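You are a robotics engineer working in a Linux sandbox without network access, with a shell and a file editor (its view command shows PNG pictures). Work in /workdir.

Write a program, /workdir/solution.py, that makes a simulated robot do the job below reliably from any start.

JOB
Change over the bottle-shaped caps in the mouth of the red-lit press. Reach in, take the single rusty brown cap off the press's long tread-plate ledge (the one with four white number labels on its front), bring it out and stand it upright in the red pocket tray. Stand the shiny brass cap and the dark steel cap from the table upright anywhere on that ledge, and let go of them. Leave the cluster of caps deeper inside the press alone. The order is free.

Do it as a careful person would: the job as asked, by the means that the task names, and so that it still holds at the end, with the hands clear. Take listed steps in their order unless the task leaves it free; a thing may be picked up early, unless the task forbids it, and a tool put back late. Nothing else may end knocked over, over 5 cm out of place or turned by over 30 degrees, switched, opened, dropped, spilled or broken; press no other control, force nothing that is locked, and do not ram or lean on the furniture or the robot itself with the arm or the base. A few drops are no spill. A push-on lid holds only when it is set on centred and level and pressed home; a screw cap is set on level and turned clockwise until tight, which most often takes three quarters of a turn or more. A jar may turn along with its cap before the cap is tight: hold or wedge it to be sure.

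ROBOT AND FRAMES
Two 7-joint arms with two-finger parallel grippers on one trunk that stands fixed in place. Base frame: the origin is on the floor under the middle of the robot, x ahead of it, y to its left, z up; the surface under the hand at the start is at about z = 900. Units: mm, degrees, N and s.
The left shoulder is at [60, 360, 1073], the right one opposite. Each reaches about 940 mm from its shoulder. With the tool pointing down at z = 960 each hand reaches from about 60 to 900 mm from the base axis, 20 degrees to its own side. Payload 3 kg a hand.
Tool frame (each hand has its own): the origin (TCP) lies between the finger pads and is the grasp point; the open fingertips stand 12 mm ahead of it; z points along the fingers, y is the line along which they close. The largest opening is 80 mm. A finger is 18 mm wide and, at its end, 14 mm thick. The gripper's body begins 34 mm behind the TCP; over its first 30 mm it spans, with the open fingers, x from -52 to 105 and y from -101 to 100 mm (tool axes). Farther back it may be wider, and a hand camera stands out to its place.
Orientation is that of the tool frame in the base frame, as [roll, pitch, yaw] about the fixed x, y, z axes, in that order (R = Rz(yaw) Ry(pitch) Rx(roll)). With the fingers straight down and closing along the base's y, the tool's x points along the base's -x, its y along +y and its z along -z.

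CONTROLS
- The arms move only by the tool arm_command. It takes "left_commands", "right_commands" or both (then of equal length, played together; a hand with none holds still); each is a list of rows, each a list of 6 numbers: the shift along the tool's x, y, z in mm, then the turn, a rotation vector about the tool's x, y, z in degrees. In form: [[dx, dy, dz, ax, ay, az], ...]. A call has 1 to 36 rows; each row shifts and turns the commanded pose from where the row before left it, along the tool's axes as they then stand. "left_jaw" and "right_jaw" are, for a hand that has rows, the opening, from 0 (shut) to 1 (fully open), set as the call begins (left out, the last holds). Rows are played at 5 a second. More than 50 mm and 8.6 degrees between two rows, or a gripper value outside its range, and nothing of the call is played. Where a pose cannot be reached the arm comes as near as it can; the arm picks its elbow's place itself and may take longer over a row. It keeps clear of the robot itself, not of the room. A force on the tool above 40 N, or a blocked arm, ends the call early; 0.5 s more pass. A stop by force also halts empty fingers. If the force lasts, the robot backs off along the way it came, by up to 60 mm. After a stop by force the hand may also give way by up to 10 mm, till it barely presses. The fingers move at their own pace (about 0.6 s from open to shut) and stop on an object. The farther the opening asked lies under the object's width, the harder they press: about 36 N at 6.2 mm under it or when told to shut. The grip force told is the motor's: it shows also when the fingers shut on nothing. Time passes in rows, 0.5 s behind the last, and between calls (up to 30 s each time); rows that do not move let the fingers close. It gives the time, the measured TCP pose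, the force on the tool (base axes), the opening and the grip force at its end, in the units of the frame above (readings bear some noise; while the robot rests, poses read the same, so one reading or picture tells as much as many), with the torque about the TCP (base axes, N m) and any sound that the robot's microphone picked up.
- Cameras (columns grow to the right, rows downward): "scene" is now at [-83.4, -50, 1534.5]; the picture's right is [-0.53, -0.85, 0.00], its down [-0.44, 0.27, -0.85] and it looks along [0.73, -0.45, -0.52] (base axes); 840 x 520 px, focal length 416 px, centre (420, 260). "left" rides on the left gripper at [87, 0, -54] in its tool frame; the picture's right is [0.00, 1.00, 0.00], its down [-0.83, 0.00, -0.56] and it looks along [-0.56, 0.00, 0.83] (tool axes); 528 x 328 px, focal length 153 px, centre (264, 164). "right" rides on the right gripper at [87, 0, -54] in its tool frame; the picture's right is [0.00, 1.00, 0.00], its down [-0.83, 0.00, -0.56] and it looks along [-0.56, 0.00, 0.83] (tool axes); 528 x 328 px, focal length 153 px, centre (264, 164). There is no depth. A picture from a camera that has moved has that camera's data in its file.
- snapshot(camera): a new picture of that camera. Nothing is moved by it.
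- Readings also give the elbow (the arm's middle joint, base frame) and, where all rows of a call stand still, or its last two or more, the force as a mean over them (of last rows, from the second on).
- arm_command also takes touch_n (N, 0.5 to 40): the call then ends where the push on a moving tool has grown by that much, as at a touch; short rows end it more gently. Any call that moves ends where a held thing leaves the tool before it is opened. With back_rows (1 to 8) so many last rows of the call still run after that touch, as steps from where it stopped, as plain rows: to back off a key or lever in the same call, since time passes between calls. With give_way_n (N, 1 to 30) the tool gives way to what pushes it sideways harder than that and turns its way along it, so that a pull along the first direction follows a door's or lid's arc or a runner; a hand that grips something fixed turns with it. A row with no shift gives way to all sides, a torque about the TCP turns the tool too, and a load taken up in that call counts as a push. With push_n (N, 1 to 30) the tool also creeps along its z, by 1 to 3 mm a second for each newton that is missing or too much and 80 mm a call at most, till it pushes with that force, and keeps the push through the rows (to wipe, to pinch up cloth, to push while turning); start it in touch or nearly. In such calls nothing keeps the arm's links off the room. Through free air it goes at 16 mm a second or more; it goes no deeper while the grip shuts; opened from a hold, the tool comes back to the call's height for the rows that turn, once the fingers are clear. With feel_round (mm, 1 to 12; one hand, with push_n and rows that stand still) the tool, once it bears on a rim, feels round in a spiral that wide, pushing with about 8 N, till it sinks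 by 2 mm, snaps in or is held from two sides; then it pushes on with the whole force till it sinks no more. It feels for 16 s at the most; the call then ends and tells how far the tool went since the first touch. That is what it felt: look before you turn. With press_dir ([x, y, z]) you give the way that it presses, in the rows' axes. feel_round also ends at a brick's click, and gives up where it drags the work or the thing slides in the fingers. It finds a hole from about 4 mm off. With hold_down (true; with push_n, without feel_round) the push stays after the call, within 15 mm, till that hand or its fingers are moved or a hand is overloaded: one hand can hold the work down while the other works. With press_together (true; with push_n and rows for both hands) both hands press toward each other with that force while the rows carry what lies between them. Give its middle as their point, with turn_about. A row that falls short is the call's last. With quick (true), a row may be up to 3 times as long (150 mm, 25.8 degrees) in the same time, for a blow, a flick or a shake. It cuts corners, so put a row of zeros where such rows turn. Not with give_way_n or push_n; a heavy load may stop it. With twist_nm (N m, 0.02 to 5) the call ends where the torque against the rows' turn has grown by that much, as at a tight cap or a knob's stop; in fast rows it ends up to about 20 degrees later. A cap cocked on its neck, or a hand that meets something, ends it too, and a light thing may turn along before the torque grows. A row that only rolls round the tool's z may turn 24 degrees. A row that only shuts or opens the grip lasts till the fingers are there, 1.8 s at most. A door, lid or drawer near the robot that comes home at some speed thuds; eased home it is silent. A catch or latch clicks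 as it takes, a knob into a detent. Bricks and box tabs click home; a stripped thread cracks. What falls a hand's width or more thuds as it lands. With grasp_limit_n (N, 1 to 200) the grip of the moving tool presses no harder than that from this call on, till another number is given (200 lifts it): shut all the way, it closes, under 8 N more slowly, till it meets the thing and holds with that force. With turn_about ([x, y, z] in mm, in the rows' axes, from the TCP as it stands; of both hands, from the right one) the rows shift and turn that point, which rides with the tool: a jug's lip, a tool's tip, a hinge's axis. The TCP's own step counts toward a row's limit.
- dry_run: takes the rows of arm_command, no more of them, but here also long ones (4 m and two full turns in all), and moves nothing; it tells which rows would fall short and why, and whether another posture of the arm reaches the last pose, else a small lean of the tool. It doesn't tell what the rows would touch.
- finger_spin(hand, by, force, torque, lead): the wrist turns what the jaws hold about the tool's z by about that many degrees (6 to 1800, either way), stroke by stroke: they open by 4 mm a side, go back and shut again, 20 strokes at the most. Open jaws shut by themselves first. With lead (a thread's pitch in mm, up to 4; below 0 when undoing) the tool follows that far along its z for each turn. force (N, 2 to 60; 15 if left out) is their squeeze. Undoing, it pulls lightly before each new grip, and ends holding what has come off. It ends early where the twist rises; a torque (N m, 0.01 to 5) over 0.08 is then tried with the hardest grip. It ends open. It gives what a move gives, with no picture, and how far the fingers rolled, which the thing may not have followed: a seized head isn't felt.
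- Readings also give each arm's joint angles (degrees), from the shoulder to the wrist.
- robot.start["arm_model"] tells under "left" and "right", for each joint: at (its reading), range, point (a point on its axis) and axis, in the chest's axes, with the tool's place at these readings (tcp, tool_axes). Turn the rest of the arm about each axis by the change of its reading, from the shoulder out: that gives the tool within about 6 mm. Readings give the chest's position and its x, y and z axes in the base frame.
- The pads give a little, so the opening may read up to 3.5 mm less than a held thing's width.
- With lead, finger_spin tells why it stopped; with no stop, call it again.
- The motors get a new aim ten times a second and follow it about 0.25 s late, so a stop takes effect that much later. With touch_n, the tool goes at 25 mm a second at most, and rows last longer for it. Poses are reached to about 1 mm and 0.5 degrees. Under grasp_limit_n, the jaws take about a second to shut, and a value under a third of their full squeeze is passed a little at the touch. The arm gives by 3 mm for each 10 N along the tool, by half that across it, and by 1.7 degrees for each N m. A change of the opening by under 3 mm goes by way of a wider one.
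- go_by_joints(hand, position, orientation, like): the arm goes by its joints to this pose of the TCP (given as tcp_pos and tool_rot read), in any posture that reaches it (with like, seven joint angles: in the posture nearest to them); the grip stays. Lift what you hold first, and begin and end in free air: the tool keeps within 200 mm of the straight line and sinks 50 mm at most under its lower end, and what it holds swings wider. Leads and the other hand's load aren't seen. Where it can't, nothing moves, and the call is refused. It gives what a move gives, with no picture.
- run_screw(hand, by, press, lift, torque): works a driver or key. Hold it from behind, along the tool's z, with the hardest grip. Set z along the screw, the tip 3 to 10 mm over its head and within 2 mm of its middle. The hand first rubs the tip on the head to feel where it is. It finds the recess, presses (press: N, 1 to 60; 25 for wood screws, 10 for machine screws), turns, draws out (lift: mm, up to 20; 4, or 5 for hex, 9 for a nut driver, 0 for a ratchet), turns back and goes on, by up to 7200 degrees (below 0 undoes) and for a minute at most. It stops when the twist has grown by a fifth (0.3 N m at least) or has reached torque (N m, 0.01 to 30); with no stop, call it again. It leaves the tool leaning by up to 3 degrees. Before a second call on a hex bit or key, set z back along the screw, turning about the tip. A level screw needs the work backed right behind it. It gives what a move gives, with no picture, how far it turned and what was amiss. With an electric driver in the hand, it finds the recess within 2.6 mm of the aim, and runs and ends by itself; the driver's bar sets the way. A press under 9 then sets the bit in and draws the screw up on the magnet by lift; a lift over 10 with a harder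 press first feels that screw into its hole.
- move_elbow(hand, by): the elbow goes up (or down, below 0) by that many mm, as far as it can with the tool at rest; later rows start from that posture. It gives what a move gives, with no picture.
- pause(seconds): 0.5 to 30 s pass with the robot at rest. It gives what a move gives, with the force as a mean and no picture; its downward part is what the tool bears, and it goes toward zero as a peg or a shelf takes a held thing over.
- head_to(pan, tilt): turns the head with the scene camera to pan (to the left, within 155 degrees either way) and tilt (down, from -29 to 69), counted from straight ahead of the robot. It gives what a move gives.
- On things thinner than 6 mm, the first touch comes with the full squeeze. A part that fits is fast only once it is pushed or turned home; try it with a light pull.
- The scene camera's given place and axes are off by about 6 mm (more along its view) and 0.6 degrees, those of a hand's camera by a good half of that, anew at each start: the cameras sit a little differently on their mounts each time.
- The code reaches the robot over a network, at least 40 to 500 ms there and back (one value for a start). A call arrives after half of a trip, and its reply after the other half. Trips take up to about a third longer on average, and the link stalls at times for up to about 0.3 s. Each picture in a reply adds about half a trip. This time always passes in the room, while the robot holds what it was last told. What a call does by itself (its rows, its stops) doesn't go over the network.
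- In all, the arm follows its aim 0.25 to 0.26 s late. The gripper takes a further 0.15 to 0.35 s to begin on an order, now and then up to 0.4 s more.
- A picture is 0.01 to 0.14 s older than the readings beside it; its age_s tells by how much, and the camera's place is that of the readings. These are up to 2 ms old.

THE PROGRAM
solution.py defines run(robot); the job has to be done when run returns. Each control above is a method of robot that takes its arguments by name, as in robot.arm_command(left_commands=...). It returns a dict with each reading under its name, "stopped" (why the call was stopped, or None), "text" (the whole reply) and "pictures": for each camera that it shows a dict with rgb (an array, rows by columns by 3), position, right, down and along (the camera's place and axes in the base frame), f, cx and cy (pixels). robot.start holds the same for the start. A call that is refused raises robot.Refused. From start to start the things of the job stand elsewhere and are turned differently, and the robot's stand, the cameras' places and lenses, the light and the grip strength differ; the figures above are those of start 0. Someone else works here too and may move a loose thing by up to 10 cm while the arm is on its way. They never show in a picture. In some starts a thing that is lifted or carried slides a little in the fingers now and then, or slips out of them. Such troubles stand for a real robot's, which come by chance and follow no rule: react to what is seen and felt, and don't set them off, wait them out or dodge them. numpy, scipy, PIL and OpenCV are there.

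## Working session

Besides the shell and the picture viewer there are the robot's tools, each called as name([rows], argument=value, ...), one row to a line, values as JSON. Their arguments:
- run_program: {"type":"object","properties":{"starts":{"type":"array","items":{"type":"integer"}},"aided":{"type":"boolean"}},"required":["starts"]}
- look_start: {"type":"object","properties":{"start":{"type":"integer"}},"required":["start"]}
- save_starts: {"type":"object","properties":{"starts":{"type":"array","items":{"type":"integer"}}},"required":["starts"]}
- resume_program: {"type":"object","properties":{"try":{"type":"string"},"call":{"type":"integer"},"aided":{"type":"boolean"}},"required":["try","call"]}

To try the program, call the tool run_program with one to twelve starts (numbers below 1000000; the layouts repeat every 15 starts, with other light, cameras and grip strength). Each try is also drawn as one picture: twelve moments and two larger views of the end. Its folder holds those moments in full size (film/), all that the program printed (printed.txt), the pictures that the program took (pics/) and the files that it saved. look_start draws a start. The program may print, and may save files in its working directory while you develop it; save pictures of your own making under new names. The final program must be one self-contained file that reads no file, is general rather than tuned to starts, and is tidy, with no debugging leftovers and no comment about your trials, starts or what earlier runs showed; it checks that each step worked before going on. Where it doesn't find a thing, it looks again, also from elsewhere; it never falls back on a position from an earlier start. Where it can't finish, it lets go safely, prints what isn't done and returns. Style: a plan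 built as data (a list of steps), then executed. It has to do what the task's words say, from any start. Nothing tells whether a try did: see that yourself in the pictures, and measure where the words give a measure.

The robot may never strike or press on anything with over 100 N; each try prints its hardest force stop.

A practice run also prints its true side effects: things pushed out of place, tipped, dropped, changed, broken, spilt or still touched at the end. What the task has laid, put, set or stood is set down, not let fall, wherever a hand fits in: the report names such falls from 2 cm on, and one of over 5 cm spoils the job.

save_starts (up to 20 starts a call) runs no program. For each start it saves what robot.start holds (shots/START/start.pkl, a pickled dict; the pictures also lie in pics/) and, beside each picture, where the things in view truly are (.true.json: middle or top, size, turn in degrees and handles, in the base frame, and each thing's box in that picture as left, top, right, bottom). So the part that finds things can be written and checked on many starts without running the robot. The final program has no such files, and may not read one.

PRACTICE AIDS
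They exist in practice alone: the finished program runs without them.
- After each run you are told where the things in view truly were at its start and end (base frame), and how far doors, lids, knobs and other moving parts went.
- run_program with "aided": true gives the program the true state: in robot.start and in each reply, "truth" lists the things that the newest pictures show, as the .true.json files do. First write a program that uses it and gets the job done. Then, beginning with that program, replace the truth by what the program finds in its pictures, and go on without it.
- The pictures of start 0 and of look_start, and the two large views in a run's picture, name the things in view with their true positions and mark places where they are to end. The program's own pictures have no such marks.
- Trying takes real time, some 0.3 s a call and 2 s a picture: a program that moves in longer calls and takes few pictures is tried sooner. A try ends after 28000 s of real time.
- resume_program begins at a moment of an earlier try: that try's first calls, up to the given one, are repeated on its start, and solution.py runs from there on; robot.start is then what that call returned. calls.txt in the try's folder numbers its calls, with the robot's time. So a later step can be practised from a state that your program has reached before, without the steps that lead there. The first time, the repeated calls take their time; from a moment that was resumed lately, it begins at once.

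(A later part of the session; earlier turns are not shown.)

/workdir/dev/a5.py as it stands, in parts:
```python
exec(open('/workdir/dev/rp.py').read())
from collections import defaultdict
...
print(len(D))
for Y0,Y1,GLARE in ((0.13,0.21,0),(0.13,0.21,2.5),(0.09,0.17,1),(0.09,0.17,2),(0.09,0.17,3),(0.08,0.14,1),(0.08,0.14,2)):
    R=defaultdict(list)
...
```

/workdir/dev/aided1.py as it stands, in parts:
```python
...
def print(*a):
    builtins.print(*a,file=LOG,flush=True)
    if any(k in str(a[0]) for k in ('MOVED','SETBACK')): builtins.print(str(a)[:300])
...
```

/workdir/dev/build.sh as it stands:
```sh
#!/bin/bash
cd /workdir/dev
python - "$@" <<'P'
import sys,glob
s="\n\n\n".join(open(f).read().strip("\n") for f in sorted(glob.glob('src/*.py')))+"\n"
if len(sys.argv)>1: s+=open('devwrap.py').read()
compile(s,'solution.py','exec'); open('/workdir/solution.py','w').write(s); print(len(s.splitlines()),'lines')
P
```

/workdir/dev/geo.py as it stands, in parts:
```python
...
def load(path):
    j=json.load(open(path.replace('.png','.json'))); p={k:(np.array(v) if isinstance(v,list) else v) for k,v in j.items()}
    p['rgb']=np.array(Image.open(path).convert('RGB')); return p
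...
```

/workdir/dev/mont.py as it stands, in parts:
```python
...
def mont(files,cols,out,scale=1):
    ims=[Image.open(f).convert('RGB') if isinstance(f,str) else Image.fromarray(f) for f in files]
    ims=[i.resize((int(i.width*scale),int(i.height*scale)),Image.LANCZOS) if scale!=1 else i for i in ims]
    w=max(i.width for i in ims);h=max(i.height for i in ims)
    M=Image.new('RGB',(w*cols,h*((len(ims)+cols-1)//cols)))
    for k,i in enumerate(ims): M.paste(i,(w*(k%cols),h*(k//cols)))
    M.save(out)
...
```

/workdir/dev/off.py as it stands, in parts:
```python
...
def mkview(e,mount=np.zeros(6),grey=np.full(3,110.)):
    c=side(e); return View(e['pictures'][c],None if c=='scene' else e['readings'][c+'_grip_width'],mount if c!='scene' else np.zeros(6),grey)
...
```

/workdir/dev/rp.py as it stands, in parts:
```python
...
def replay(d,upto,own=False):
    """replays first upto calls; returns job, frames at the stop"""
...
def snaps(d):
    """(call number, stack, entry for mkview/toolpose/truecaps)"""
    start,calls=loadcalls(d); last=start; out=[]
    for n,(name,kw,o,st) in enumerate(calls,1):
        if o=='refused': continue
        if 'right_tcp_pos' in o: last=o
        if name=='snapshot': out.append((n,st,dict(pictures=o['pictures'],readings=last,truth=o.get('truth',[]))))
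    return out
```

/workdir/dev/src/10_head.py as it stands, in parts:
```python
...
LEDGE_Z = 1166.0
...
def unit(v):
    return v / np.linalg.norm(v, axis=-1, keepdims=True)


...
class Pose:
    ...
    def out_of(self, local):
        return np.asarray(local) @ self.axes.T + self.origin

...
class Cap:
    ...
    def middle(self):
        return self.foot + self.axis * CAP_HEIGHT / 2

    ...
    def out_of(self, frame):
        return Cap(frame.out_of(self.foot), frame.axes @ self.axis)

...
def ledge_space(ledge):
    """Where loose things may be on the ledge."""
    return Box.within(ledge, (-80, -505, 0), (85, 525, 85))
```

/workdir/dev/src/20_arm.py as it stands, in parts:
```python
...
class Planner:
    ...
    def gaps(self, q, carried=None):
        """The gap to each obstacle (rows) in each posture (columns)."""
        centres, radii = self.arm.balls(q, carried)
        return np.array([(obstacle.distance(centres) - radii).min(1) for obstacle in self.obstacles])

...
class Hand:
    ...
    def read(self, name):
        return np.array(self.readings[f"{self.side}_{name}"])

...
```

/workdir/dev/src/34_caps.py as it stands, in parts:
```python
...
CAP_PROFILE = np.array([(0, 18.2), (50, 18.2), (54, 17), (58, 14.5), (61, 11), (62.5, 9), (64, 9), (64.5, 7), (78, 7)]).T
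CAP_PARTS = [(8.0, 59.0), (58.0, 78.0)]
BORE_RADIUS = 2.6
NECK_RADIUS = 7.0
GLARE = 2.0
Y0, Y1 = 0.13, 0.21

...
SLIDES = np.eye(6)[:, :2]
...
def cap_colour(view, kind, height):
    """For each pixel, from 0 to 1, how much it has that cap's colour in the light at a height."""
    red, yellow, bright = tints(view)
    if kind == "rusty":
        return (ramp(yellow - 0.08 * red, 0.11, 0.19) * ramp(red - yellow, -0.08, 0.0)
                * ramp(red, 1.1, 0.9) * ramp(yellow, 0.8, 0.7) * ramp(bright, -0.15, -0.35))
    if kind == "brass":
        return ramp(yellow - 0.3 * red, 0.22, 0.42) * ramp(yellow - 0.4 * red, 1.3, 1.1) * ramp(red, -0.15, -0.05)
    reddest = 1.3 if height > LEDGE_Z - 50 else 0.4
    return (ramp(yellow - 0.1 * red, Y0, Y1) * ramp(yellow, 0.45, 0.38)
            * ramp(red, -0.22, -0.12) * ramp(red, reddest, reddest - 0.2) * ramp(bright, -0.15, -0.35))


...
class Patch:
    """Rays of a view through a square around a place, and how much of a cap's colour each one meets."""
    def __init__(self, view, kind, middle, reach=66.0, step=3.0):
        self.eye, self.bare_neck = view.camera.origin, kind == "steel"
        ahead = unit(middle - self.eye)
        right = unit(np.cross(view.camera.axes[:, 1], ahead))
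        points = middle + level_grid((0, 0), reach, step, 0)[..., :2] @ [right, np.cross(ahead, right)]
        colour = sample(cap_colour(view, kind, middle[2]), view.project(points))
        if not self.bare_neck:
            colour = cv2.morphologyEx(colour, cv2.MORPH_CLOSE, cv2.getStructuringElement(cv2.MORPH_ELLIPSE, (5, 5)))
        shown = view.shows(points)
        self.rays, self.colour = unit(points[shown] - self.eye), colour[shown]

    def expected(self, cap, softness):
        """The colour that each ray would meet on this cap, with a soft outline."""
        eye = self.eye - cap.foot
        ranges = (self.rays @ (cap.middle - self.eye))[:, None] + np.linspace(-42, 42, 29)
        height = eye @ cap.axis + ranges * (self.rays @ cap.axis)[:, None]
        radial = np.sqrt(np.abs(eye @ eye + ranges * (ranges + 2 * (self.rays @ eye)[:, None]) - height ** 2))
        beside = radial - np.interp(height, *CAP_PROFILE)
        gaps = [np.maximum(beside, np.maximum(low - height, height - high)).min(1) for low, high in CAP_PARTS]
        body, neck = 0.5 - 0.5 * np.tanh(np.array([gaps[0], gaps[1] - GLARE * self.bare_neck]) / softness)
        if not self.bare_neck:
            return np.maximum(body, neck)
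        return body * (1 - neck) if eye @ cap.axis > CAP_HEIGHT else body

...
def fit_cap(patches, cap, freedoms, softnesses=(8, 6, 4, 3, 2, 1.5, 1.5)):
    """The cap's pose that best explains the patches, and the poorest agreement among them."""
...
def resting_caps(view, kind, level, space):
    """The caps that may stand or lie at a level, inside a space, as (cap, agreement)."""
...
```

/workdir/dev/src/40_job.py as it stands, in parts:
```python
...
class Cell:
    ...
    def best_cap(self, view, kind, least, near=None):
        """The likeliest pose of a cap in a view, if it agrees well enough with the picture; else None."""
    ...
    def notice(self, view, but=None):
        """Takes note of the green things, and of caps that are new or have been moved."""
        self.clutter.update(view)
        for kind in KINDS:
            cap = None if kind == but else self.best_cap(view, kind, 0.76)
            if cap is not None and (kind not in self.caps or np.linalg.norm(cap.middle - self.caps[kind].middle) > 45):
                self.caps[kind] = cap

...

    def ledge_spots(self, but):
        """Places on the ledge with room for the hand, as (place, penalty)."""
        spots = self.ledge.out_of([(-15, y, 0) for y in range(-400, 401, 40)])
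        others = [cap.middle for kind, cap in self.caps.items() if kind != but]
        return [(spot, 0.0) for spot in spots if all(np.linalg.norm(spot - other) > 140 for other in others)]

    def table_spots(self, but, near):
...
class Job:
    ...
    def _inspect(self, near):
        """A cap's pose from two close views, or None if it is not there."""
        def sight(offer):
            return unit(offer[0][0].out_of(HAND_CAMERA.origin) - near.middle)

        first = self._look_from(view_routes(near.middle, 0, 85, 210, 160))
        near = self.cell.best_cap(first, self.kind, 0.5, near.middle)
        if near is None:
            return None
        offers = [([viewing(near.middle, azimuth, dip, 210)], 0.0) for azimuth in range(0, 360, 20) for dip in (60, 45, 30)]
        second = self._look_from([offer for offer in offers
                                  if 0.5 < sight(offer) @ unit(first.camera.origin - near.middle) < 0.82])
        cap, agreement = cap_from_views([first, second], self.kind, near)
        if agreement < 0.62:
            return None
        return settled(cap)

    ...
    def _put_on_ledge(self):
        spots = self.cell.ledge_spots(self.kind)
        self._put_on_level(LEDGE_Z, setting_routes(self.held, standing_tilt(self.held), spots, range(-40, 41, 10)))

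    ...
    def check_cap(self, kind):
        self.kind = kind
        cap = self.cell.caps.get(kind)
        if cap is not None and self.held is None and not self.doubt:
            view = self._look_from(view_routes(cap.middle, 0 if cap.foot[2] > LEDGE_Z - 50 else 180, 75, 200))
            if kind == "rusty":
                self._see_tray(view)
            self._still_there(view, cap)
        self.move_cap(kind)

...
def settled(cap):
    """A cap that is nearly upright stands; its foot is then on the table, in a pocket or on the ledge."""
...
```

View /tmp/a.png

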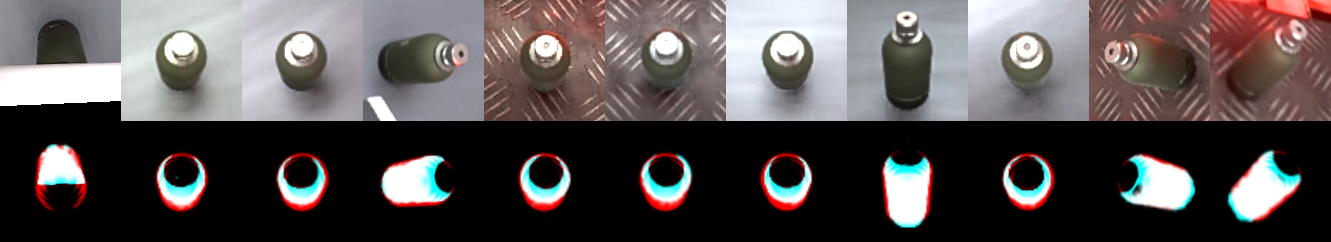

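```bash
cd /workdir/dev; python - <<'E'
p='src/34_caps.py'; s=open(p).read()
s=s.replace("np.array([gaps[0], gaps[1] - GLARE * self.bare_neck])","(np.array(gaps) + [[SHRINK], [GLARE]])")
s=s.replace("GLARE = 2.0\n","GLARE, SHRINK = 0.0, 0.0\n")
open(p,'w').write(s)
src=open('/workdir/dev/a5.py').read().split("for Y0,Y1,GLARE in")[0]
exec(src)
for Y0,Y1,GLARE,SHRINK,lo,hi in ((0.11,0.19,0,0,8,62),(0.11,0.19,0,1,8,62),(0.11,0.19,0,1.5,4,62),(0.11,0.19,-1,1.5,4,62),(0.11,0.19,-1,1.5,8,62),(0.11,0.19,-1,2,4,62),(0.11,0.19,0,1.5,4,61),(0.13,0.21,-1,1.5,4,62),(0.10,0.17,-1,1.2,4,62)):
    CAP_PARTS=[(lo,hi+1),(hi,78)]
    R=defaultdict(list)
    for v,c,ld,T in D:
        f,a=fit_cap([Patch(v,'steel',c.middle,step=4.)],c,SLIDES)
        R[('ledge' if c.foot[2]>1000 else 'table','steep' if unit(v.camera.origin-c.middle)[2]>0.88 else 'side')].append((a,np.linalg.norm(f.foot-c.foot)))
    print(Y0,Y1,GLARE,SHRINK,lo,hi,[(float(np.min(r,0)[0].round(2)),np.median(r,0).round(2).tolist(),float(np.max(r,0)[1].round(1))) for k,r in R.items()])
E
```

```text
53
0.11 0.19 0 0 8 62 [(0.63, [0.68, 1.45], 3.6), (0.65, [0.69, 1.57], 3.9), (0.85, [0.89, 0.81], 7.9), (0.88, [0.9, 2.01], 3.1)]
0.11 0.19 0 1 8 62 [(0.68, [0.73, 1.27], 2.3), (0.68, [0.71, 1.46], 2.7), (0.88, [0.9, 1.32], 10.6), (0.87, [0.9, 3.29], 4.0)]
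0.11 0.19 0 1.5 4 62 [(0.7, [0.74, 1.43], 2.4), (0.66, [0.7, 1.58], 3.2), (0.89, [0.92, 0.89], 7.1), (0.88, [0.91, 1.97], 3.4)]
0.11 0.19 -1 1.5 4 62 [(0.75, [0.79, 2.03], 3.0), (0.68, [0.75, 2.11], 3.4), (0.9, [0.92, 1.17], 7.1), (0.87, [0.89, 1.06], 2.6)]
0.11 0.19 -1 1.5 8 62 [(0.75, [0.8, 1.89], 2.6), (0.69, [0.75, 2.28], 3.1), (0.89, [0.9, 1.49], 11.9), (0.85, [0.88, 2.52], 3.8)]
0.11 0.19 -1 2 4 62 [(0.69, [0.79, 1.85], 2.7), (0.67, [0.72, 2.14], 3.3), (0.9, [0.91, 0.97], 8.5), (0.85, [0.88, 1.64], 3.0)]
0.11 0.19 0 1.5 4 61 [(0.72, [0.76, 1.56], 2.7), (0.68, [0.72, 1.93], 3.0), (0.89, [0.91, 0.88], 7.1), (0.87, [0.9, 1.29], 2.6)]
0.13 0.21 -1 1.5 4 62 [(0.71, [0.76, 2.33], 3.1), (0.7, [0.74, 2.65], 3.7), (0.9, [0.92, 1.12], 6.5), (0.9, [0.91, 0.88], 2.3)]
0.1 0.17 -1 1.2 4 62 [(0.77, [0.8, 2.03], 3.0), (0.67, [0.76, 2.08], 3.3), (0.9, [0.92, 1.14], 6.7), (0.84, [0.88, 0.97], 2.2)]
```

```bash
cd /workdir/dev; python - <<'E'
p='src/34_caps.py'; s=open(p).read()
s=s.replace("(np.array(gaps) + [[SHRINK], [GLARE]])","(np.array(gaps) + self.insets)")
s=s.replace("GLARE, SHRINK = 0.0, 0.0\nY0, Y1 = 0.13, 0.21\n","")
s=s.replace("Y0, Y1","0.11, 0.19")
s=s.replace("CAP_PARTS = [(8.0, 59.0), (58.0, 78.0)]","CAP_PARTS = [(4.0, 63.0), (62.0, 78.0)]\n# How far inside the outlines of body and neck their colour ends; the steel cap's neck is bare, bright metal.\nCOLOUR_INSETS = {\"rusty\": (1.0, 1.0), \"brass\": (0.5, 0.5), \"steel\": (1.5, -1.0)}")
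s=s.replace('''        self.eye, self.bare_neck = view.camera.origin, kind == "steel"
''','''        self.eye, self.bare_neck = view.camera.origin, kind == "steel"
        self.insets = np.array(COLOUR_INSETS[kind])[:, None]
''')
open(p,'w').write(s)
E
(python t8.py > /tmp/o1.txt &  python t8.py 'COLOUR_INSETS.update(rusty=(0,0),brass=(0,0))' > /tmp/o2.txt; wait); cat /tmp/o1.txt; grep -v steel /tmp/o2.txt
```

```text
lying _start1 15 rusty {'name': 'rusty cap', 'centre': [393.0, -378.0, 942.0], 'size': [37.0, 36.0, 78.0], 'yaw': 103.0, 'tilt': 73, 'foot_top_z': [907.0, 978.0]} 0.6007278969368671 0.8287112805557342 [ 388.76 -376.83  918.2 ] [1.   0.04 0.  ]
miss start11 27 fail steel
lying _start7 11 rusty {'name': 'rusty cap', 'centre': [827.0, -449.0, 1184.0], 'size': [37.0, 36.0, 78.0], 'yaw': -71.0, 'tilt': 90, 'foot_top_z': [1164.0, 1205.0]} 0.8249683509354445 0.9147144134674736 [ 829.3  -448.06 1184.2 ] [0.93 0.36 0.  ]
('tray', 'brass') 13 up min/med 0.87 0.93 lying max 0.92 margin min 0.01 err mean [-0.42  0.56] max [1.79 2.55]
('tray', 'steel') 12 up min/med 0.9 0.91 lying max 0.94 margin min -0.01 err mean [-1.32 -1.81] max [3.52 6.67]
('ledge', 'rusty') 26 up min/med 0.61 0.79 lying max 0.78 margin min 0.04 err mean [0.02 0.76] max [8.06 5.83]
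('hover', 'rusty') 13 up min/med 0.68 0.85 lying max 0.77 margin min -0.05 err mean [1.66 0.25] max [5.2  2.58]
('after', 'rusty') 10 up min/med 0.86 0.89 lying max 0.85 margin min 0.04 err mean [-3.54  0.12] max [4.92 2.62]
('hover', 'brass') 11 up min/med 0.86 0.91 lying max 0.72 margin min 0.17 err mean [-1.21 -0.5 ] max [2.07 2.11]
('after', 'brass') 10 up min/med 0.88 0.9 lying max 0.76 margin min 0.16 err mean [1.41 0.17] max [2.41 1.5 ]
('hover', 'steel') 10 up min/med 0.76 0.8 lying max 0.52 margin min 0.31 err mean [-1.87  0.13] max [2.34 1.96]
('after', 'steel') 9 up min/med 0.75 0.77 lying max 0.53 margin min 0.24 err mean [2.1  0.31] max [3.53 1.82]
('fail', 'rusty') 1 up min/med 0.89 0.89 lying max 0.78 margin min 0.1 err mean [  4.63 -12.83] max [ 4.63 12.83]
('fail', 'brass') 1 up min/med 0.89 0.89 lying max 0.89 margin min -0.01 err mean [ 0.71 -0.3 ] max [0.71 0.3 ]
('fail', 'steel') 1 up min/med 0.83 0.83 lying max 0.82 margin min 0.01 err mean [-0.11  0.58] max [0.11 0.58]
(np.float64(0.64), 'steel', '_start0', 2, [-307.0, 48.0, -248.0], np.False_)
(np.float64(0.62), 'steel', '_start7', 11, [-26.0, -298.0, 18.0], np.False_)
(np.float64(0.61), 'steel', '_start9', 2, [-311.0, 50.0, -248.0], np.False_)
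(np.float64(0.61), 'rusty', '_start7', 11, [106.0, -302.0, 18.0], np.False_)
(np.float64(0.6), 'steel', 'start13', 2, [-315.0, 50.0, -248.0], np.False_)
(np.float64(0.6), 'steel', 'start11', 27, [-530.0, 38.0, -248.0], np.False_)
9.258745908737183
lying _start1 15 rusty {'name': 'rusty cap', 'centre': [393.0, -378.0, 942.0], 'size': [37.0, 36.0, 78.0], 'yaw': 103.0, 'tilt': 73, 'foot_top_z': [907.0, 978.0]} 0.6381212082333996 0.8683557277436335 [ 387.55 -376.    918.2 ] [1.   0.02 0.  ]
lying _start7 11 rusty {'name': 'rusty cap', 'centre': [827.0, -449.0, 1184.0], 'size': [37.0, 36.0, 78.0], 'yaw': -71.0, 'tilt': 90, 'foot_top_z': [1164.0, 1205.0]} 0.8339614002389569 0.9371824113993151 [ 827.65 -448.23 1184.2 ] [0.94 0.34 0.  ]
('tray', 'brass') 13 up min/med 0.86 0.91 lying max 0.91 margin min 0.0 err mean [-0.21  0.58] max [1.92 2.64]
('ledge', 'rusty') 26 up min/med 0.63 0.82 lying max 0.83 margin min 0.03 err mean [0.35 0.67] max [8.05 6.  ]
('hover', 'rusty') 13 up min/med 0.71 0.87 lying max 0.77 margin min -0.06 err mean [1.47 0.35] max [5.41 3.3 ]
('after', 'rusty') 10 up min/med 0.91 0.92 lying max 0.84 margin min 0.1 err mean [-3.28  0.16] max [4.53 2.97]
('hover', 'brass') 11 up min/med 0.84 0.88 lying max 0.71 margin min 0.15 err mean [-1.11 -0.45] max [1.86 2.09]
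('after', 'brass') 10 up min/med 0.86 0.88 lying max 0.75 margin min 0.16 err mean [1.28 0.14] max [2.33 1.52]
('fail', 'rusty') 1 up min/med 0.91 0.91 lying max 0.82 margin min 0.09 err mean [  4.65 -12.64] max [ 4.65 12.64]
('fail', 'brass') 1 up min/med 0.88 0.88 lying max 0.88 margin min -0.0 err mean [ 0.45 -0.19] max [0.45 0.19]
(np.float64(0.64), 'rusty', 'start10', 7, [35.0, -318.0, 18.0], np.False_)
(np.float64(0.61), 'rusty', '_start7', 11, [108.0, -301.0, 18.0], np.False_)
9.300543308258057
```

```bash
cd /workdir/dev; python - <<'E'
p='src/34_caps.py'; s=open(p).read()
s=s.replace('"rusty": (1.0, 1.0)','"rusty": (0.0, 0.0)')
open(p,'w').write(s)
p='src/40_job.py'; s=open(p).read()
s=s.replace('''    def ledge_spots(self, but):
        """Places on the ledge with room for the hand, as (place, penalty)."""
        spots = self.ledge.out_of([(-15, y, 0) for y in range(-400, 401, 40)])
        others = [cap.middle for kind, cap in self.caps.items() if kind != but]
        return [(spot, 0.0) for spot in spots if all(np.linalg.norm(spot - other) > 140 for other in others)]
''','''    def ledge_spots(self, but, near):
        """Places on the ledge with room for the hand, as (place, penalty)."""
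        spots = self.ledge.out_of([(-22, y, 0) for y in range(-400, 401, 25)])
        others = [cap.middle for kind, cap in self.caps.items() if kind != but]
        return [(spot, 0.02 * abs(spot[1] - near[1])) for spot in spots
                if all(np.linalg.norm(spot - other) > 140 for other in others)]
''')
s=s.replace("self.cell.ledge_spots(self.kind)","self.cell.ledge_spots(self.kind, self.hand.arm.shoulder)")
s=s.replace("if agreement < 0.62:\n            return None\n        return settled(cap)","return settled(cap) if agreement > 0.56 else None")
s=s.replace('''            cap = None if kind == but else self.best_cap(view, kind, 0.76)
            if cap is not None and (''','''            cap = None if kind == but else self.best_cap(view, kind, 0.74)
            if cap is None or (kind == "steel" and cap.middle[2] > LEDGE_Z):
                continue    # in the red light, the steel cap's colour is too like the rusty one's
            if (''')
s=s.replace("if (kind not in self.caps or np.linalg.norm(cap.middle - self.caps[kind].middle) > 45):","if kind not in self.caps or np.linalg.norm(cap.middle - self.caps[kind].middle) > 45:")
s=s.replace("else 180, 75, 200))","else 180, 60, 200))")
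open(p,'w').write(s)
E
./build.sh dev; grep -n -A10 'def notice' src/40_job.py
```

```text
1458 lines
32:    def notice(self, view, but=None):
33-        """Takes note of the green things, and of caps that are new or have been moved."""
34-        self.clutter.update(view)
35-        for kind in KINDS:
36-            cap = None if kind == but else self.best_cap(view, kind, 0.74)
37-            if cap is None or (kind == "steel" and cap.middle[2] > LEDGE_Z):
38-                continue    # in the red light, the steel cap's colour is too like the rusty one's
39-            if kind not in self.caps or np.linalg.norm(cap.middle - self.caps[kind].middle) > 45:
40-                self.caps[kind] = cap
41-
42-    def pockets(self):
```

run_program(starts=[1,4,6,7,9,13], aided=true)

```text
start 1: the program ran to its end; ended at 239 s after 119 calls; force stops 0; side effects: none; picture: runs/008_start1/film.png
truly, at the start (base frame, mm): rusty cap middle [892.0, -364.0, 1205.0], turned -46.0 degrees; pocket tray middle [317.0, -380.0, 915.0], turned -90.0 degrees; brass master cap middle [322.0, -202.0, 939.0], turned 148.0 degrees; tread plate ledge top [905.0, -50.0, 1166.0], turned -90.0 degrees; stock steel cap middle [347.0, 22.0, 939.0], turned 49.0 degrees; left start button middle [535.0, 205.0, 962.0], slid to -0.0 (shut 0.0, open 4.0)
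truly, at the end (base frame, mm): rusty cap middle [350.0, -380.0, 945.0], turned 134.0 degrees; pocket tray middle [317.0, -380.0, 915.0], turned -90.0 degrees; brass master cap middle [883.0, -347.0, 1205.0], turned -92.0 degrees; tread plate ledge top [905.0, -50.0, 1166.0], turned -90.0 degrees; stock steel cap middle [881.0, -197.0, 1205.0], turned -121.0 degrees; right start button middle [535.0, -305.0, 962.0], slid to -0.0 (shut 0.0, open 4.0); scouring sponge middle [497.0, -160.0, 916.0]; pocket tray middle [515.0, -510.0, 915.0], turned -93.0 degrees
truly, parts that move: left start button slides from 0 (shut) to 4 (open) mm: -0 at the start, -0 to -0 on the way, -0 at the end; gauge plunger slides from 0 (shut) to 32 (open) mm: -0 at the start, -0 to -0 on the way, -0 at the end; right start button slides from 0 (shut) to 4 (open) mm: -0 at the start, -0 to -0 on the way, -0 at the end; parts scale tare button slides from 0 (shut) to 2 (open) mm: -0 at the start, -0 to -0 on the way, -0 at the end; right pin carriage slides from 0 (shut) to 485 (open) mm: 215 at the start, 215 to 215 on the way, 215 at the end; right press ram slides from 0 (shut) to 92 (open) mm: 0.1 at the start, 0.1 to 0.1 on the way, 0.1 at the end; inner right press ram slides from 0 (shut) to 92 (open) mm: 0.1 at the start, 0.1 to 0.1 on the way, 0.1 at the end
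All three caps are in place.
cpu 16 clock 238.8

start 4: the program ran to its end; ended at 785 s after 470 calls; force stops 0; side effects: none; picture: runs/008_start4/film.png
truly, at the start (base frame, mm): rusty cap middle [895.0, -418.0, 1205.0], turned -116.0 degrees; pocket tray middle [287.0, -430.0, 915.0], turned -90.0 degrees; brass master cap middle [283.0, -273.0, 939.0], turned -45.0 degrees; tread plate ledge top [855.0, -100.0, 1166.0], turned -90.0 degrees; stock steel cap middle [320.0, -11.0, 939.0], turned -152.0 degrees; left start button middle [485.0, 155.0, 962.0], slid to -0.0 (shut 0.0, open 4.0)
truly, at the end (base frame, mm): pocket tray middle [287.0, -430.0, 915.0], turned -90.0 degrees; brass master cap middle [837.0, -349.0, 1205.0], turned 41.0 degrees; tread plate ledge top [855.0, -100.0, 1166.0], turned -90.0 degrees; stock steel cap middle [839.0, -198.0, 1205.0], turned 166.0 degrees; right start button middle [485.0, -355.0, 962.0], slid to -0.0 (shut 0.0, open 4.0); scouring sponge middle [467.0, -210.0, 916.0]; pocket tray middle [485.0, -560.0, 915.0], turned -93.0 degrees
truly, parts that move: left start button slides from 0 (shut) to 4 (open) mm: -0 at the start, -0 to -0 on the way, -0 at the end; right start button slides from 0 (shut) to 4 (open) mm: -0 at the start, -0 to -0 on the way, -0 at the end; gauge plunger slides from 0 (shut) to 32 (open) mm: -0 at the start, -0 to -0 on the way, -0 at the end; parts scale tare button slides from 0 (shut) to 2 (open) mm: -0 at the start, -0 to -0 on the way, -0 at the end; left pin carriage slides from 0 (shut) to 485 (open) mm: 0 at the start, 0 to 0 on the way, 0 at the end; right pin carriage slides from 0 (shut) to 485 (open) mm: 215 at the start, 215 to 215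 on the way, 215 at the end; inner right press ram slides from 0 (shut) to 92 (open) mm: 0.1 at the start, 0.1 to 0.1 on the way, 0.1 at the end
stand the rusty cap in the tray: it is nowhere to be seen
stand the rusty cap in the tray: it is nowhere to be seen
stand the rusty cap in the tray: it is nowhere to be seen
stand the rusty cap in the tray: it is nowhere to be seen
stand the rusty cap in the tray: it is nowhere to be seen
stand the rusty cap in the tray: it is nowhere to be seen
stand the rusty cap in the tray: it is nowhere to be seen
stand the rusty cap in the tray: it is nowhere to be seen
stand the steel cap on the ledge: the fingers are empty
check that the rusty cap stands in the tray: the tray is not where it was
check that the rusty cap stands in the tray: the arm finds no way there
check that the rusty cap stands in the tray: the arm finds no way there
check that the rusty cap stands in the tray: the arm finds no way there
Not done: stand the rusty cap in the tray; check that the rusty cap stands in the tray
cpu 52 clock 785.2

start 6: the program ran to its end; ended at 303 s after 165 calls; force stops 0; side effects: none; picture: runs/008_start6/film.png
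truly, at the start (base frame, mm): rusty cap middle [905.0, 313.0, 1205.0], turned -112.0 degrees; pocket tray middle [316.0, 320.0, 915.0], turned -90.0 degrees; brass master cap middle [298.0, 488.0, 939.0], turned 33.0 degrees; tread plate ledge top [905.0, 650.0, 1166.0], turned -90.0 degrees; stock steel cap middle [339.0, 584.0, 939.0], turned -177.0 degrees; breaker box door middle [587.0, -722.0, 1102.0], turned to 0.0 degrees (shut 0.0, open 115.0); wash pan middle [515.0, -350.0, 948.0], turned -90.0 degrees
truly, at the end (base frame, mm): rusty cap middle [347.0, 383.0, 945.0], turned 84.0 degrees; pocket tray middle [316.0, 320.0, 915.0], turned -90.0 degrees; brass master cap middle [881.0, 499.0, 1205.0], turned 153.0 degrees; tread plate ledge top [905.0, 650.0, 1166.0], turned -90.0 degrees; stock steel cap middle [881.0, 349.0, 1205.0], turned -108.0 degrees; right start button middle [535.0, 395.0, 962.0], slid to -0.0 (shut 0.0, open 4.0); scouring sponge middle [496.0, 540.0, 916.0]; pocket tray middle [514.0, 190.0, 915.0], turned -93.0 degrees
truly, parts that move: breaker box door turns from 0 (shut) to 115 (open) degrees: 0 at the start, 0 to 0 on the way, 0 at the end; right start button slides from 0 (shut) to 4 (open) mm: -0 at the start, -0 to -0 on the way, -0 at the end; gauge plunger slides from 0 (shut) to 32 (open) mm: -0 at the start, -0 to -0 on the way, -0 at the end; parts scale tare button slides from 0 (shut) to 2 (open) mm: -0 at the start, -0 to -0 on the way, -0 at the end; right pin carriage slides from 0 (shut) to 485 (open) mm: 215 at the start, 215 to 215 on the way, 215 at the end; right press ram slides from 0 (shut) to 92 (open) mm: 0.1 at the start, 0.1 to 0.1 on the way, 0.1 at the end; left start button slides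 from 0 (shut) to 4 (open) mm: -0 at the start, -0 to -0 on the way, -0 at the end; inner right press ram slides from 0 (shut) to 92 (open) mm: 0.1 at the start, 0.1 to 0.1 on the way, 0.1 at the end
stand the brass cap on the ledge: the arm finds no way there
stand the brass cap on the ledge: the arm finds no way there
stand the brass cap on the ledge: the arm finds no way there
stand the brass cap on the ledge: the arm finds no way there
stand the brass cap on the ledge: the arm finds no way there
stand the brass cap on the ledge: the arm finds no way there
stand the brass cap on the ledge: the arm finds no way there
stand the brass cap on the ledge: the arm finds no way there
Not done: stand the brass cap on the ledge
cpu 25 clock 302.9

start 7: the program ran to its end; ended at 450 s after 260 calls; force stops 0; side effects: none; picture: runs/008_start7/film.png
truly, at the start (base frame, mm): rusty cap middle [872.0, -483.0, 1205.0], turned -59.0 degrees; pocket tray middle [289.0, -480.0, 915.0], turned -90.0 degrees; brass master cap middle [290.0, -297.0, 939.0], turned 167.0 degrees; tread plate ledge top [855.0, -150.0, 1166.0], turned -90.0 degrees; stock steel cap middle [321.0, 18.0, 939.0], turned 143.0 degrees; left start button middle [485.0, 105.0, 962.0], slid to -0.0 (shut 0.0, open 4.0)
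truly, at the end (base frame, mm): rusty cap middle [321.0, -543.0, 945.0], turned 129.0 degrees; pocket tray middle [289.0, -480.0, 915.0], turned -90.0 degrees; brass master cap middle [836.0, -349.0, 1205.0], turned -68.0 degrees; tread plate ledge top [855.0, -150.0, 1166.0], turned -90.0 degrees; stock steel cap middle [833.0, -201.0, 1205.0], turned -162.0 degrees; right start button middle [485.0, -405.0, 962.0], slid to -0.0 (shut 0.0, open 4.0); scouring sponge middle [469.0, -260.0, 916.0]; pocket tray middle [487.0, -610.0, 915.0], turned -93.0 degrees
truly, parts that move: left start button slides from 0 (shut) to 4 (open) mm: -0 at the start, -0 to -0 on the way, -0 at the end; right start button slides from 0 (shut) to 4 (open) mm: -0 at the start, -0 to -0 on the way, -0 at the end; gauge plunger slides from 0 (shut) to 32 (open) mm: -0 at the start, -0 to -0 on the way, -0 at the end; parts scale tare button slides from 0 (shut) to 2 (open) mm: -0 at the start, -0 to -0 on the way, -0 at the end; right pin carriage slides from 0 (shut) to 485 (open) mm: 215 at the start, 215 to 215 on the way, 215 at the end; right press ram slides from 0 (shut) to 92 (open) mm: 0.1 at the start, 0.1 to 0.1 on the way, 0.1 at the end; inner right press ram slides from 0 (shut) to 92 (open) mm: 0.1 at the start, 0.1 to 0.1 on the way, 0.1 at the end
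stand the steel cap on the ledge: the fingers are empty
stand the steel cap on the ledge: the fingers are empty
stand the steel cap on the ledge: the fingers are empty
stand the steel cap on the ledge: the fingers are empty
check that the rusty cap stands in the tray: the cap is not where it was
All three caps are in place.
cpu 49 clock 449.9

start 9: the program ran to its end; ended at 633 s after 383 calls; force stops 0; side effects: cap master tipped; picture: runs/008_start9/film.png
truly, at the start (base frame, mm): rusty cap middle [868.0, -413.0, 1205.0], turned 13.0 degrees; pocket tray middle [338.0, -424.0, 915.0], turned 65.0 degrees; brass master cap middle [342.0, -233.0, 939.0], turned -124.0 degrees; tread plate ledge top [855.0, -100.0, 1166.0], turned -90.0 degrees; stock steel cap middle [360.0, -116.0, 939.0], turned -139.0 degrees; right start button middle [485.0, -355.0, 962.0], slid to -0.0 (shut 0.0, open 4.0); left start button middle [485.0, 155.0, 962.0], slid to -0.0 (shut 0.0, open 4.0)
truly, at the end (base frame, mm): rusty cap middle [338.0, -352.0, 945.0], turned -167.0 degrees; pocket tray middle [338.0, -424.0, 915.0], turned 65.0 degrees; brass master cap middle [423.0, -79.0, 918.0], turned -30.0 degrees; tread plate ledge top [855.0, -100.0, 1166.0], turned -90.0 degrees; stock steel cap middle [835.0, -349.0, 1205.0], turned 158.0 degrees; right start button middle [485.0, -355.0, 962.0], slid to -0.0 (shut 0.0, open 4.0); scouring sponge middle [531.0, -210.0, 916.0]; pocket tray middle [549.0, -560.0, 915.0], turned -93.0 degrees
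truly, parts that move: right start button slides from 0 (shut) to 4 (open) mm: -0 at the start, -0 to -0 on the way, -0 at the end; left start button slides from 0 (shut) to 4 (open) mm: -0 at the start, -0 to -0 on the way, -0 at the end; parts scale tare button slides from 0 (shut) to 2 (open) mm: -0 at the start, -0 to -0 on the way, -0 at the end; right pin carriage slides from 0 (shut) to 485 (open) mm: 215 at the start, 215 to 215 on the way, 215 at the end; right press ram slides from 0 (shut) to 92 (open) mm: 0.1 at the start, 0.1 to 0.1 on the way, 0.1 at the end
stand the brass cap on the ledge: the arm finds no way there
stand the brass cap on the ledge: the arm finds no way there
stand the brass cap on the ledge: the arm finds no way there
stand the brass cap on the ledge: the arm finds no way there
stand the brass cap on the ledge: the arm finds no way there
stand the brass cap on the ledge: the arm finds no way there
stand the brass cap on the ledge: the arm finds no way there
stand the brass cap on the ledge: the arm finds no way there
stand the steel cap on the ledge: the fingers are empty
stand the steel cap on the ledge: the cap is not where it was
stand the steel cap on the ledge: the fingers are empty
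stand the steel cap on the ledge: the fingers are empty
stand the steel cap on the ledge: the fingers are empty
check that the brass cap stands on the ledge: the fingers are empty
check that the brass cap stands on the ledge: the fingers are empty
check that the brass cap stands on the ledge: the fingers are empty
check that the brass cap stands on the ledge: the fingers are empty
Not done: stand the brass cap on the ledge; check that the brass cap stands on the ledge
cpu 73 clock 633.2

start 13: the program ran to its end; ended at 191 s after 106 calls; force stops 0; side effects: none; picture: runs/008_start13/film.png
truly, at the start (base frame, mm): rusty cap middle [867.0, -273.0, 1205.0], turned -105.0 degrees; pocket tray middle [325.0, -280.0, 915.0], turned -90.0 degrees; brass master cap middle [289.0, -107.0, 939.0], turned 159.0 degrees; tread plate ledge top [905.0, 50.0, 1166.0], turned -90.0 degrees; stock steel cap middle [335.0, 203.0, 939.0], turned -154.0 degrees; right start button middle [535.0, -205.0, 962.0], slid to -0.0 (shut 0.0, open 4.0)
truly, at the end (base frame, mm): rusty cap middle [357.0, -343.0, 945.0], turned 104.0 degrees; pocket tray middle [325.0, -280.0, 915.0], turned -90.0 degrees; brass master cap middle [882.0, -349.0, 1205.0], turned -91.0 degrees; tread plate ledge top [905.0, 50.0, 1166.0], turned -90.0 degrees; stock steel cap middle [883.0, -201.0, 1205.0], turned 66.0 degrees; right start button middle [535.0, -205.0, 962.0], slid to -0.0 (shut 0.0, open 4.0); scouring sponge middle [505.0, -60.0, 916.0]; pocket tray middle [523.0, -410.0, 915.0], turned -93.0 degrees
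truly, parts that move: right start button slides from 0 (shut) to 4 (open) mm: -0 at the start, -0 to -0 on the way, -0 at the end; gauge plunger slides from 0 (shut) to 32 (open) mm: -0 at the start, -0 to -0 on the way, -0 at the end; parts scale tare button slides from 0 (shut) to 2 (open) mm: -0 at the start, -0 to -0 on the way, -0 at the end; right pin carriage slides from 0 (shut) to 485 (open) mm: 215 at the start, 215 to 215 on the way, 215 at the end; left start button slides from 0 (shut) to 4 (open) mm: -0 at the start, -0 to -0 on the way, -0 at the end
All three caps are in place.
cpu 14 clock 190.9
```

```bash
cd /workdir/dev; cat > lg.py <<'E'
import sys,pickle,numpy as np
d=sys.argv[1]; a=int(sys.argv[2]); b=int(sys.argv[3]); want=sys.argv[4] if len(sys.argv)>4 else ''
start,calls=pickle.load(open('/workdir/runs/'+d+'/calls.pkl','rb'))
for n,(name,kw,o,st) in enumerate(calls,1):
    if not a<=n<=b or name=='pause': continue
    st=[x.strip('_') for x in st if x not in('play','run','_run','carry_out','<genexpr>','<module>','swing','_go','_look','move_cap','_look_from','_put','_put_on_level')][:3]
    if o=='refused': print(n,'REFUSED',st); continue
    side=kw.get('hand') or kw.get('camera') or ('left' if 'left_commands' in kw else 'right')
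    if name=='snapshot':
        T=[(t['name'][:5],[int(x) for x in t['centre']],t.get('tilt'),t.get('yaw')) for t in o.get('truth',[]) if t['name'] in('rusty cap','brass master cap','stock steel cap') and want in t['name'] and not (t['centre'][0]>1000 and t['centre'][2]<1100)]
        print(n,'SNAP','<'.join(st),*T if want else '')
    else: print(n,name[:3],'<'.join(st),[int(x) for x in o.get(side+'_tcp_pos',[])],o.get(side+'_grip_width',''),(o.get('stopped') or '')[:20])
E
cat > pics.py <<'E'
exec(open('/workdir/dev/rp.py').read())
S={n:e for n,_,e in snaps(sys.argv[1])}; ims=[]
for n in map(int,sys.argv[2:]):
    im=np.array(list(S[n]['pictures'].values())[0]['rgb'])[...,:3].copy(); cv2.putText(im,str(n),(3,14),0,0.5,(0,255,255),1); ims.append(im)
mont(ims,2 if len(ims)<=4 else 3,'/tmp/a.png',1 if len(ims)<=4 else 0.85)
E
python lg.py 008_start4 20 60 rusty; python pics.py 008_start4 29 33 36 39
```

```text
20 go_ search<locate [686, -429, 1306] 79.9 
22 SNAP search<locate ('rusty', [895, -418, 1205], 0, -116.0)
23 go_ search<locate [688, -149, 1306] 79.9 
25 SNAP search<locate ('rusty', [895, -418, 1205], 0, -116.0)
26 go_ search<locate [470, -268, 1158] 79.9 
28 SNAP search<locate ('rusty', [895, -418, 1205], 0, -116.0)
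29 go_ search<locate [456, -593, 1158] 79.9 
31 SNAP search<locate ('rusty', [895, -418, 1205], 0, -116.0)
32 go_ search<locate [486, -480, 1122] 79.9 
33 go_ search<locate [427, -296, 1144] 79.9 
35 SNAP search<locate ('rusty', [895, -418, 1205], 0, -116.0)
36 go_ search<locate [483, -206, 1140] 79.9 
37 go_ search<locate [451, -47, 1158] 79.9 
39 SNAP search<locate ('rusty', [895, -418, 1205], 0, -116.0)
40 go_ search<locate [691, 130, 1306] 79.9 
42 SNAP search<locate ('rusty', [895, -418, 1205], 0, -116.0)
43 go_ search<locate [692, -325, 1327] 79.9 
44 go_ search<locate [425, -575, 1144] 79.9 
46 SNAP search<locate ('rusty', [895, -418, 1205], 0, -116.0)
47 go_ search<locate [430, -16, 1144] 79.9 
49 SNAP search<locate ('rusty', [895, -418, 1205], 0, -116.0)
50 go_ search<locate [476, 58, 1130] 79.9 
51 go_ search<locate [454, 201, 1159] 79.9 
53 SNAP search<locate ('rusty', [895, -418, 1205], 0, -116.0)
54 go_ search<locate [464, 203, 1132] 79.9 
55 go_ search<locate [430, 221, 1145] 79.9 
57 SNAP search<locate ('rusty', [895, -418, 1205], 0, -116.0)
58 go_ search<locate [430, 221, 1145] 79.9 
60 SNAP search<locate ('rusty', [895, -418, 1205], 0, -116.0)Traceback (most recent call last):
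  File "/workdir/dev/pics.py", line 4, in <module>
    im=np.array(list(S[n]['pictures'].values())[0]['rgb'])[...,:3].copy(); cv2.putText(im,str(n),(3,14),0,0.5,(0,255,255),1); ims.append(im)
                     ~^^^
KeyError: 29
```

```bash
cd /workdir/dev; cat > a6.py <<'E'
exec(open('/workdir/dev/rp.py').read())
d='008_start4'; job,_=replay(d,21); S={n:e for n,_,e in snaps(d)}
print(job.lens, job.cell.ledge.origin)
ims=[]
for n in (19,22):
    v=mkview(S[n],**job.lens); col=cap_colour(v,'rusty',1166)
    ims+= [np.uint8(v.rgb),np.uint8(np.repeat(col[...,None]*255,3,-1))]
    for c,a in resting_caps(v,'rusty',LEDGE_Z,ledge_space(job.cell.ledge)): print(n,c.middle,c.upright,round(a,2))
mont(ims,2,'/tmp/a.png')
E
python a6.py
```

```text
{'mount': array([ 1.04, -0.33,  6.69, -0.16,  0.07, -0.62]), 'grey': array([113.6 , 118.32, 125.33], dtype=float32)} [ 860.13  -99.59 1166.  ]
19 [ 898.28 -416.63 1205.  ] True 0.68
19 [ 910.3  -417.92 1184.2 ] False 0.6
19 [ 925.71 -420.94 1184.2 ] False 0.59
22 [ 927.23 -483.54 1205.  ] True 0.18
22 [ 941.54 -475.79 1184.2 ] False 0.3
22 [ 943.05 -483.02 1184.2 ] False 0.3
22 [ 926.88 -324.49 1205.  ] True 0.22
22 [ 950.5  -319.19 1184.2 ] False 0.24
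22 [ 938.62 -320.64 1184.2 ] False 0.23
```

View /tmp/a.png

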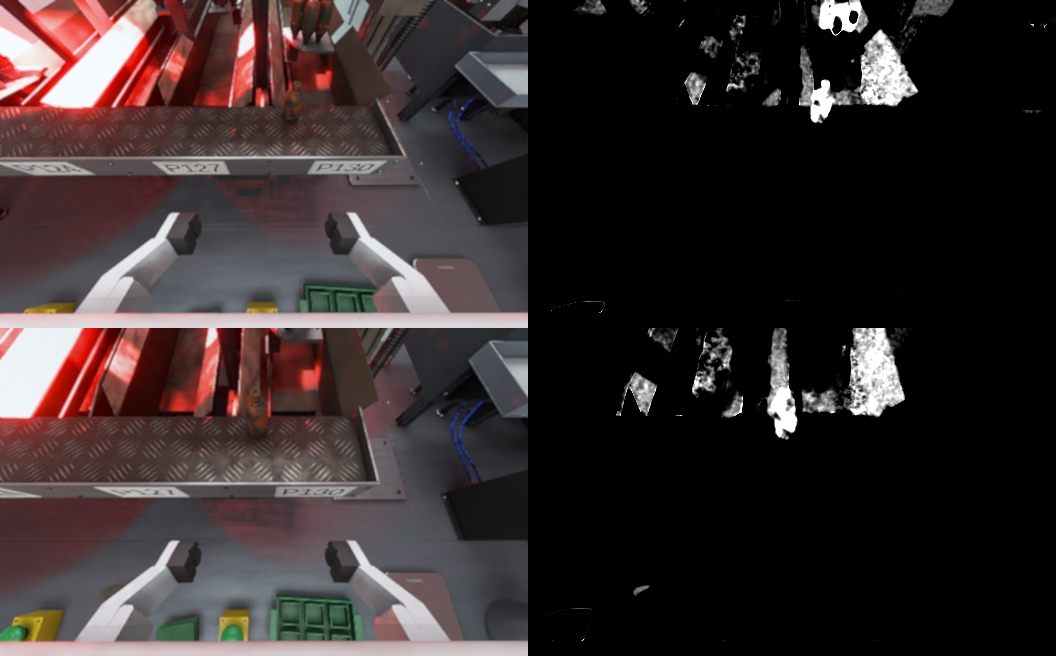

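```bash
cd /workdir/dev; python lg.py 008_start4 425 470 rusty; echo; python lg.py 008_start6 50 85 brass; echo;  python lg.py 008_start9 50 100 brass
```

```text
426 SNAP check_hold<pick ('rusty', [895, -418, 1205], 0, -116.0)
427 go_ hover<put_on_ledge [543, -71, 1188] 36.6 
428 go_ hover<put_on_ledge [759, -198, 1314] 36.5 
430 SNAP check_hold<hover<put_on_ledge ('rusty', [895, -418, 1205], 0, -116.0)
431 arm glide<hover<put_on_ledge [836, -197, 1251] 36.5 
432 arm creep<touch_down<put_on_ledge [836, -197, 1211] 36.5 stopped in row 24 (r
433 arm set_jaw<release<put_on_ledge [836, -197, 1211] 80.1 
434 arm glide<release<put_on_ledge [759, -198, 1284] 80.1 
436 SNAP release<put_on_ledge ('rusty', [895, -418, 1205], 0, -116.0)
437 go_ check_cap [729, -197, 1276] 80.1 
439 SNAP check_cap ('rusty', [895, -418, 1205], 0, -116.0)
440 go_ check_cap [727, -347, 1276] 80.1 
442 SNAP check_cap ('rusty', [895, -418, 1205], 0, -116.0)
443 go_ check_cap [789, -398, 1276] 80.1 
445 SNAP check_cap ('rusty', [895, -418, 1205], 0, -116.0)
446 go_ inspect<locate [806, -417, 1311] 80.1 
448 SNAP inspect<locate<check_cap ('rusty', [895, -418, 1205], 0, -116.0)
449 go_ inspect<locate [717, -446, 1372] 80.1 
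450 go_ inspect<locate [769, -367, 1216] 80.1 
452 SNAP inspect<locate<check_cap ('rusty', [895, -418, 1205], 0, -116.0)
453 go_ inspect<locate [718, -446, 1371] 80.1 
454 go_ inspect<locate [807, -417, 1312] 80.1 
456 SNAP inspect<locate<check_cap ('rusty', [895, -418, 1205], 0, -116.0)
457 go_ inspect<locate [717, -444, 1370] 80.1 
458 go_ inspect<locate [767, -368, 1216] 80.1 
460 SNAP inspect<locate<check_cap ('rusty', [895, -418, 1205], 0, -116.0)
461 go_ inspect<locate [716, -446, 1371] 80.1 
462 go_ inspect<locate [806, -417, 1312] 80.1 
464 SNAP inspect<locate<check_cap ('rusty', [895, -418, 1205], 0, -116.0)
465 go_ inspect<locate [717, -445, 1371] 80.1 
466 go_ inspect<locate [767, -368, 1216] 80.1 
468 SNAP inspect<locate<check_cap ('rusty', [895, -418, 1205], 0, -116.0)
469 go_ clear_hand [596, -457, 1338] 80.1 
470 go_ clear_hand [477, -296, 1211] 80.1 

50 go_ inspect<locate [258, 569, 1093] 79.8 
51 go_ inspect<locate [231, 601, 986] 79.8 
53 SNAP inspect<locate ('brass', [298, 488, 939], 0, 33.0)
54 go_ inspect<locate [261, 569, 1093] 79.8 
55 go_ inspect<locate [285, 557, 1060] 79.8 
57 SNAP inspect<locate ('brass', [298, 488, 939], 0, 33.0)
58 go_ inspect<locate [259, 569, 1095] 79.8 
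59 go_ inspect<locate [230, 602, 986] 79.8 
61 SNAP inspect<locate ('brass', [298, 488, 939], 0, 33.0)
62 go_ inspect<locate [259, 570, 1095] 79.8 
63 go_ inspect<locate [285, 557, 1060] 79.8 
65 SNAP inspect<locate ('brass', [298, 488, 939], 0, 33.0)
66 go_ inspect<locate [260, 570, 1094] 79.8 
67 go_ inspect<locate [231, 603, 986] 79.8 
69 SNAP inspect<locate ('brass', [298, 488, 939], 0, 33.0)
70 go_ inspect<locate [260, 570, 1094] 79.8 
71 go_ inspect<locate [284, 557, 1060] 79.8 
73 SNAP inspect<locate ('brass', [298, 488, 939], 0, 33.0)
74 go_ inspect<locate [260, 570, 1094] 79.8 
75 go_ inspect<locate [230, 601, 986] 79.8 
77 SNAP inspect<locate ('brass', [298, 488, 939], 0, 33.0)
78 go_ inspect<locate [260, 568, 1094] 79.8 
79 go_ inspect<locate [285, 557, 1060] 79.8 
81 SNAP inspect<locate ('brass', [298, 488, 939], 0, 33.0)
82 go_ inspect<locate [260, 570, 1094] 79.8 
83 go_ inspect<locate [230, 602, 986] 79.8 
85 SNAP inspect<locate ('brass', [298, 488, 939], 0, 33.0)

50 SNAP inspect<locate ('brass', [342, -233, 939], 0, -124.0)
51 go_ inspect<locate [443, -147, 986] 79.6 
53 SNAP inspect<locate ('brass', [342, -233, 939], 0, -124.0)
54 go_ inspect<locate [329, -162, 1060] 79.6 
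56 SNAP inspect<locate ('brass', [342, -233, 939], 0, -124.0)
57 go_ inspect<locate [444, -146, 986] 79.6 
59 SNAP inspect<locate ('brass', [342, -233, 939], 0, -124.0)
60 go_ inspect<locate [329, -162, 1060] 79.6 
62 SNAP inspect<locate ('brass', [342, -233, 939], 0, -124.0)
63 go_ inspect<locate [443, -146, 986] 79.6 
65 SNAP inspect<locate ('brass', [342, -233, 939], 0, -124.0)
66 go_ inspect<locate [329, -162, 1060] 79.6 
68 SNAP inspect<locate ('brass', [342, -233, 939], 0, -124.0)
69 go_ inspect<locate [443, -147, 986] 79.6 
71 SNAP inspect<locate ('brass', [342, -233, 939], 0, -124.0)
72 go_ inspect<locate [329, -162, 1061] 79.6 
74 SNAP inspect<locate ('brass', [342, -233, 939], 0, -124.0)
75 go_ inspect<locate [443, -147, 986] 79.6 
77 SNAP inspect<locate ('brass', [342, -233, 939], 0, -124.0)
78 go_ inspect<locate [329, -161, 1060] 79.6 
80 SNAP inspect<locate ('brass', [342, -233, 939], 0, -124.0)
81 go_ inspect<locate [443, -147, 985] 79.6 
83 SNAP inspect<locate ('brass', [342, -233, 939], 0, -124.0)
84 go_ inspect<locate [329, -161, 1060] 79.6 
86 SNAP inspect<locate ('brass', [342, -233, 939], 0, -124.0)
87 go_ inspect<locate [443, -146, 986] 79.6 
89 SNAP inspect<locate ('brass', [342, -233, 939], 0, -124.0)
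90 go_ inspect<locate [304, -69, 1060] 79.6 
92 SNAP inspect<locate ('brass', [342, -233, 939], 0, -124.0)
93 go_ inspect<locate [258, -30, 986] 79.6 
95 SNAP inspect<locate ('brass', [342, -233, 939], 0, -124.0)
96 go_ pick [334, -44, 1019] 79.6 
98 SNAP pick ('brass', [342, -233, 939], 0, -124.0)
99 arm glide<pick [360, -118, 944] 79.6 
```

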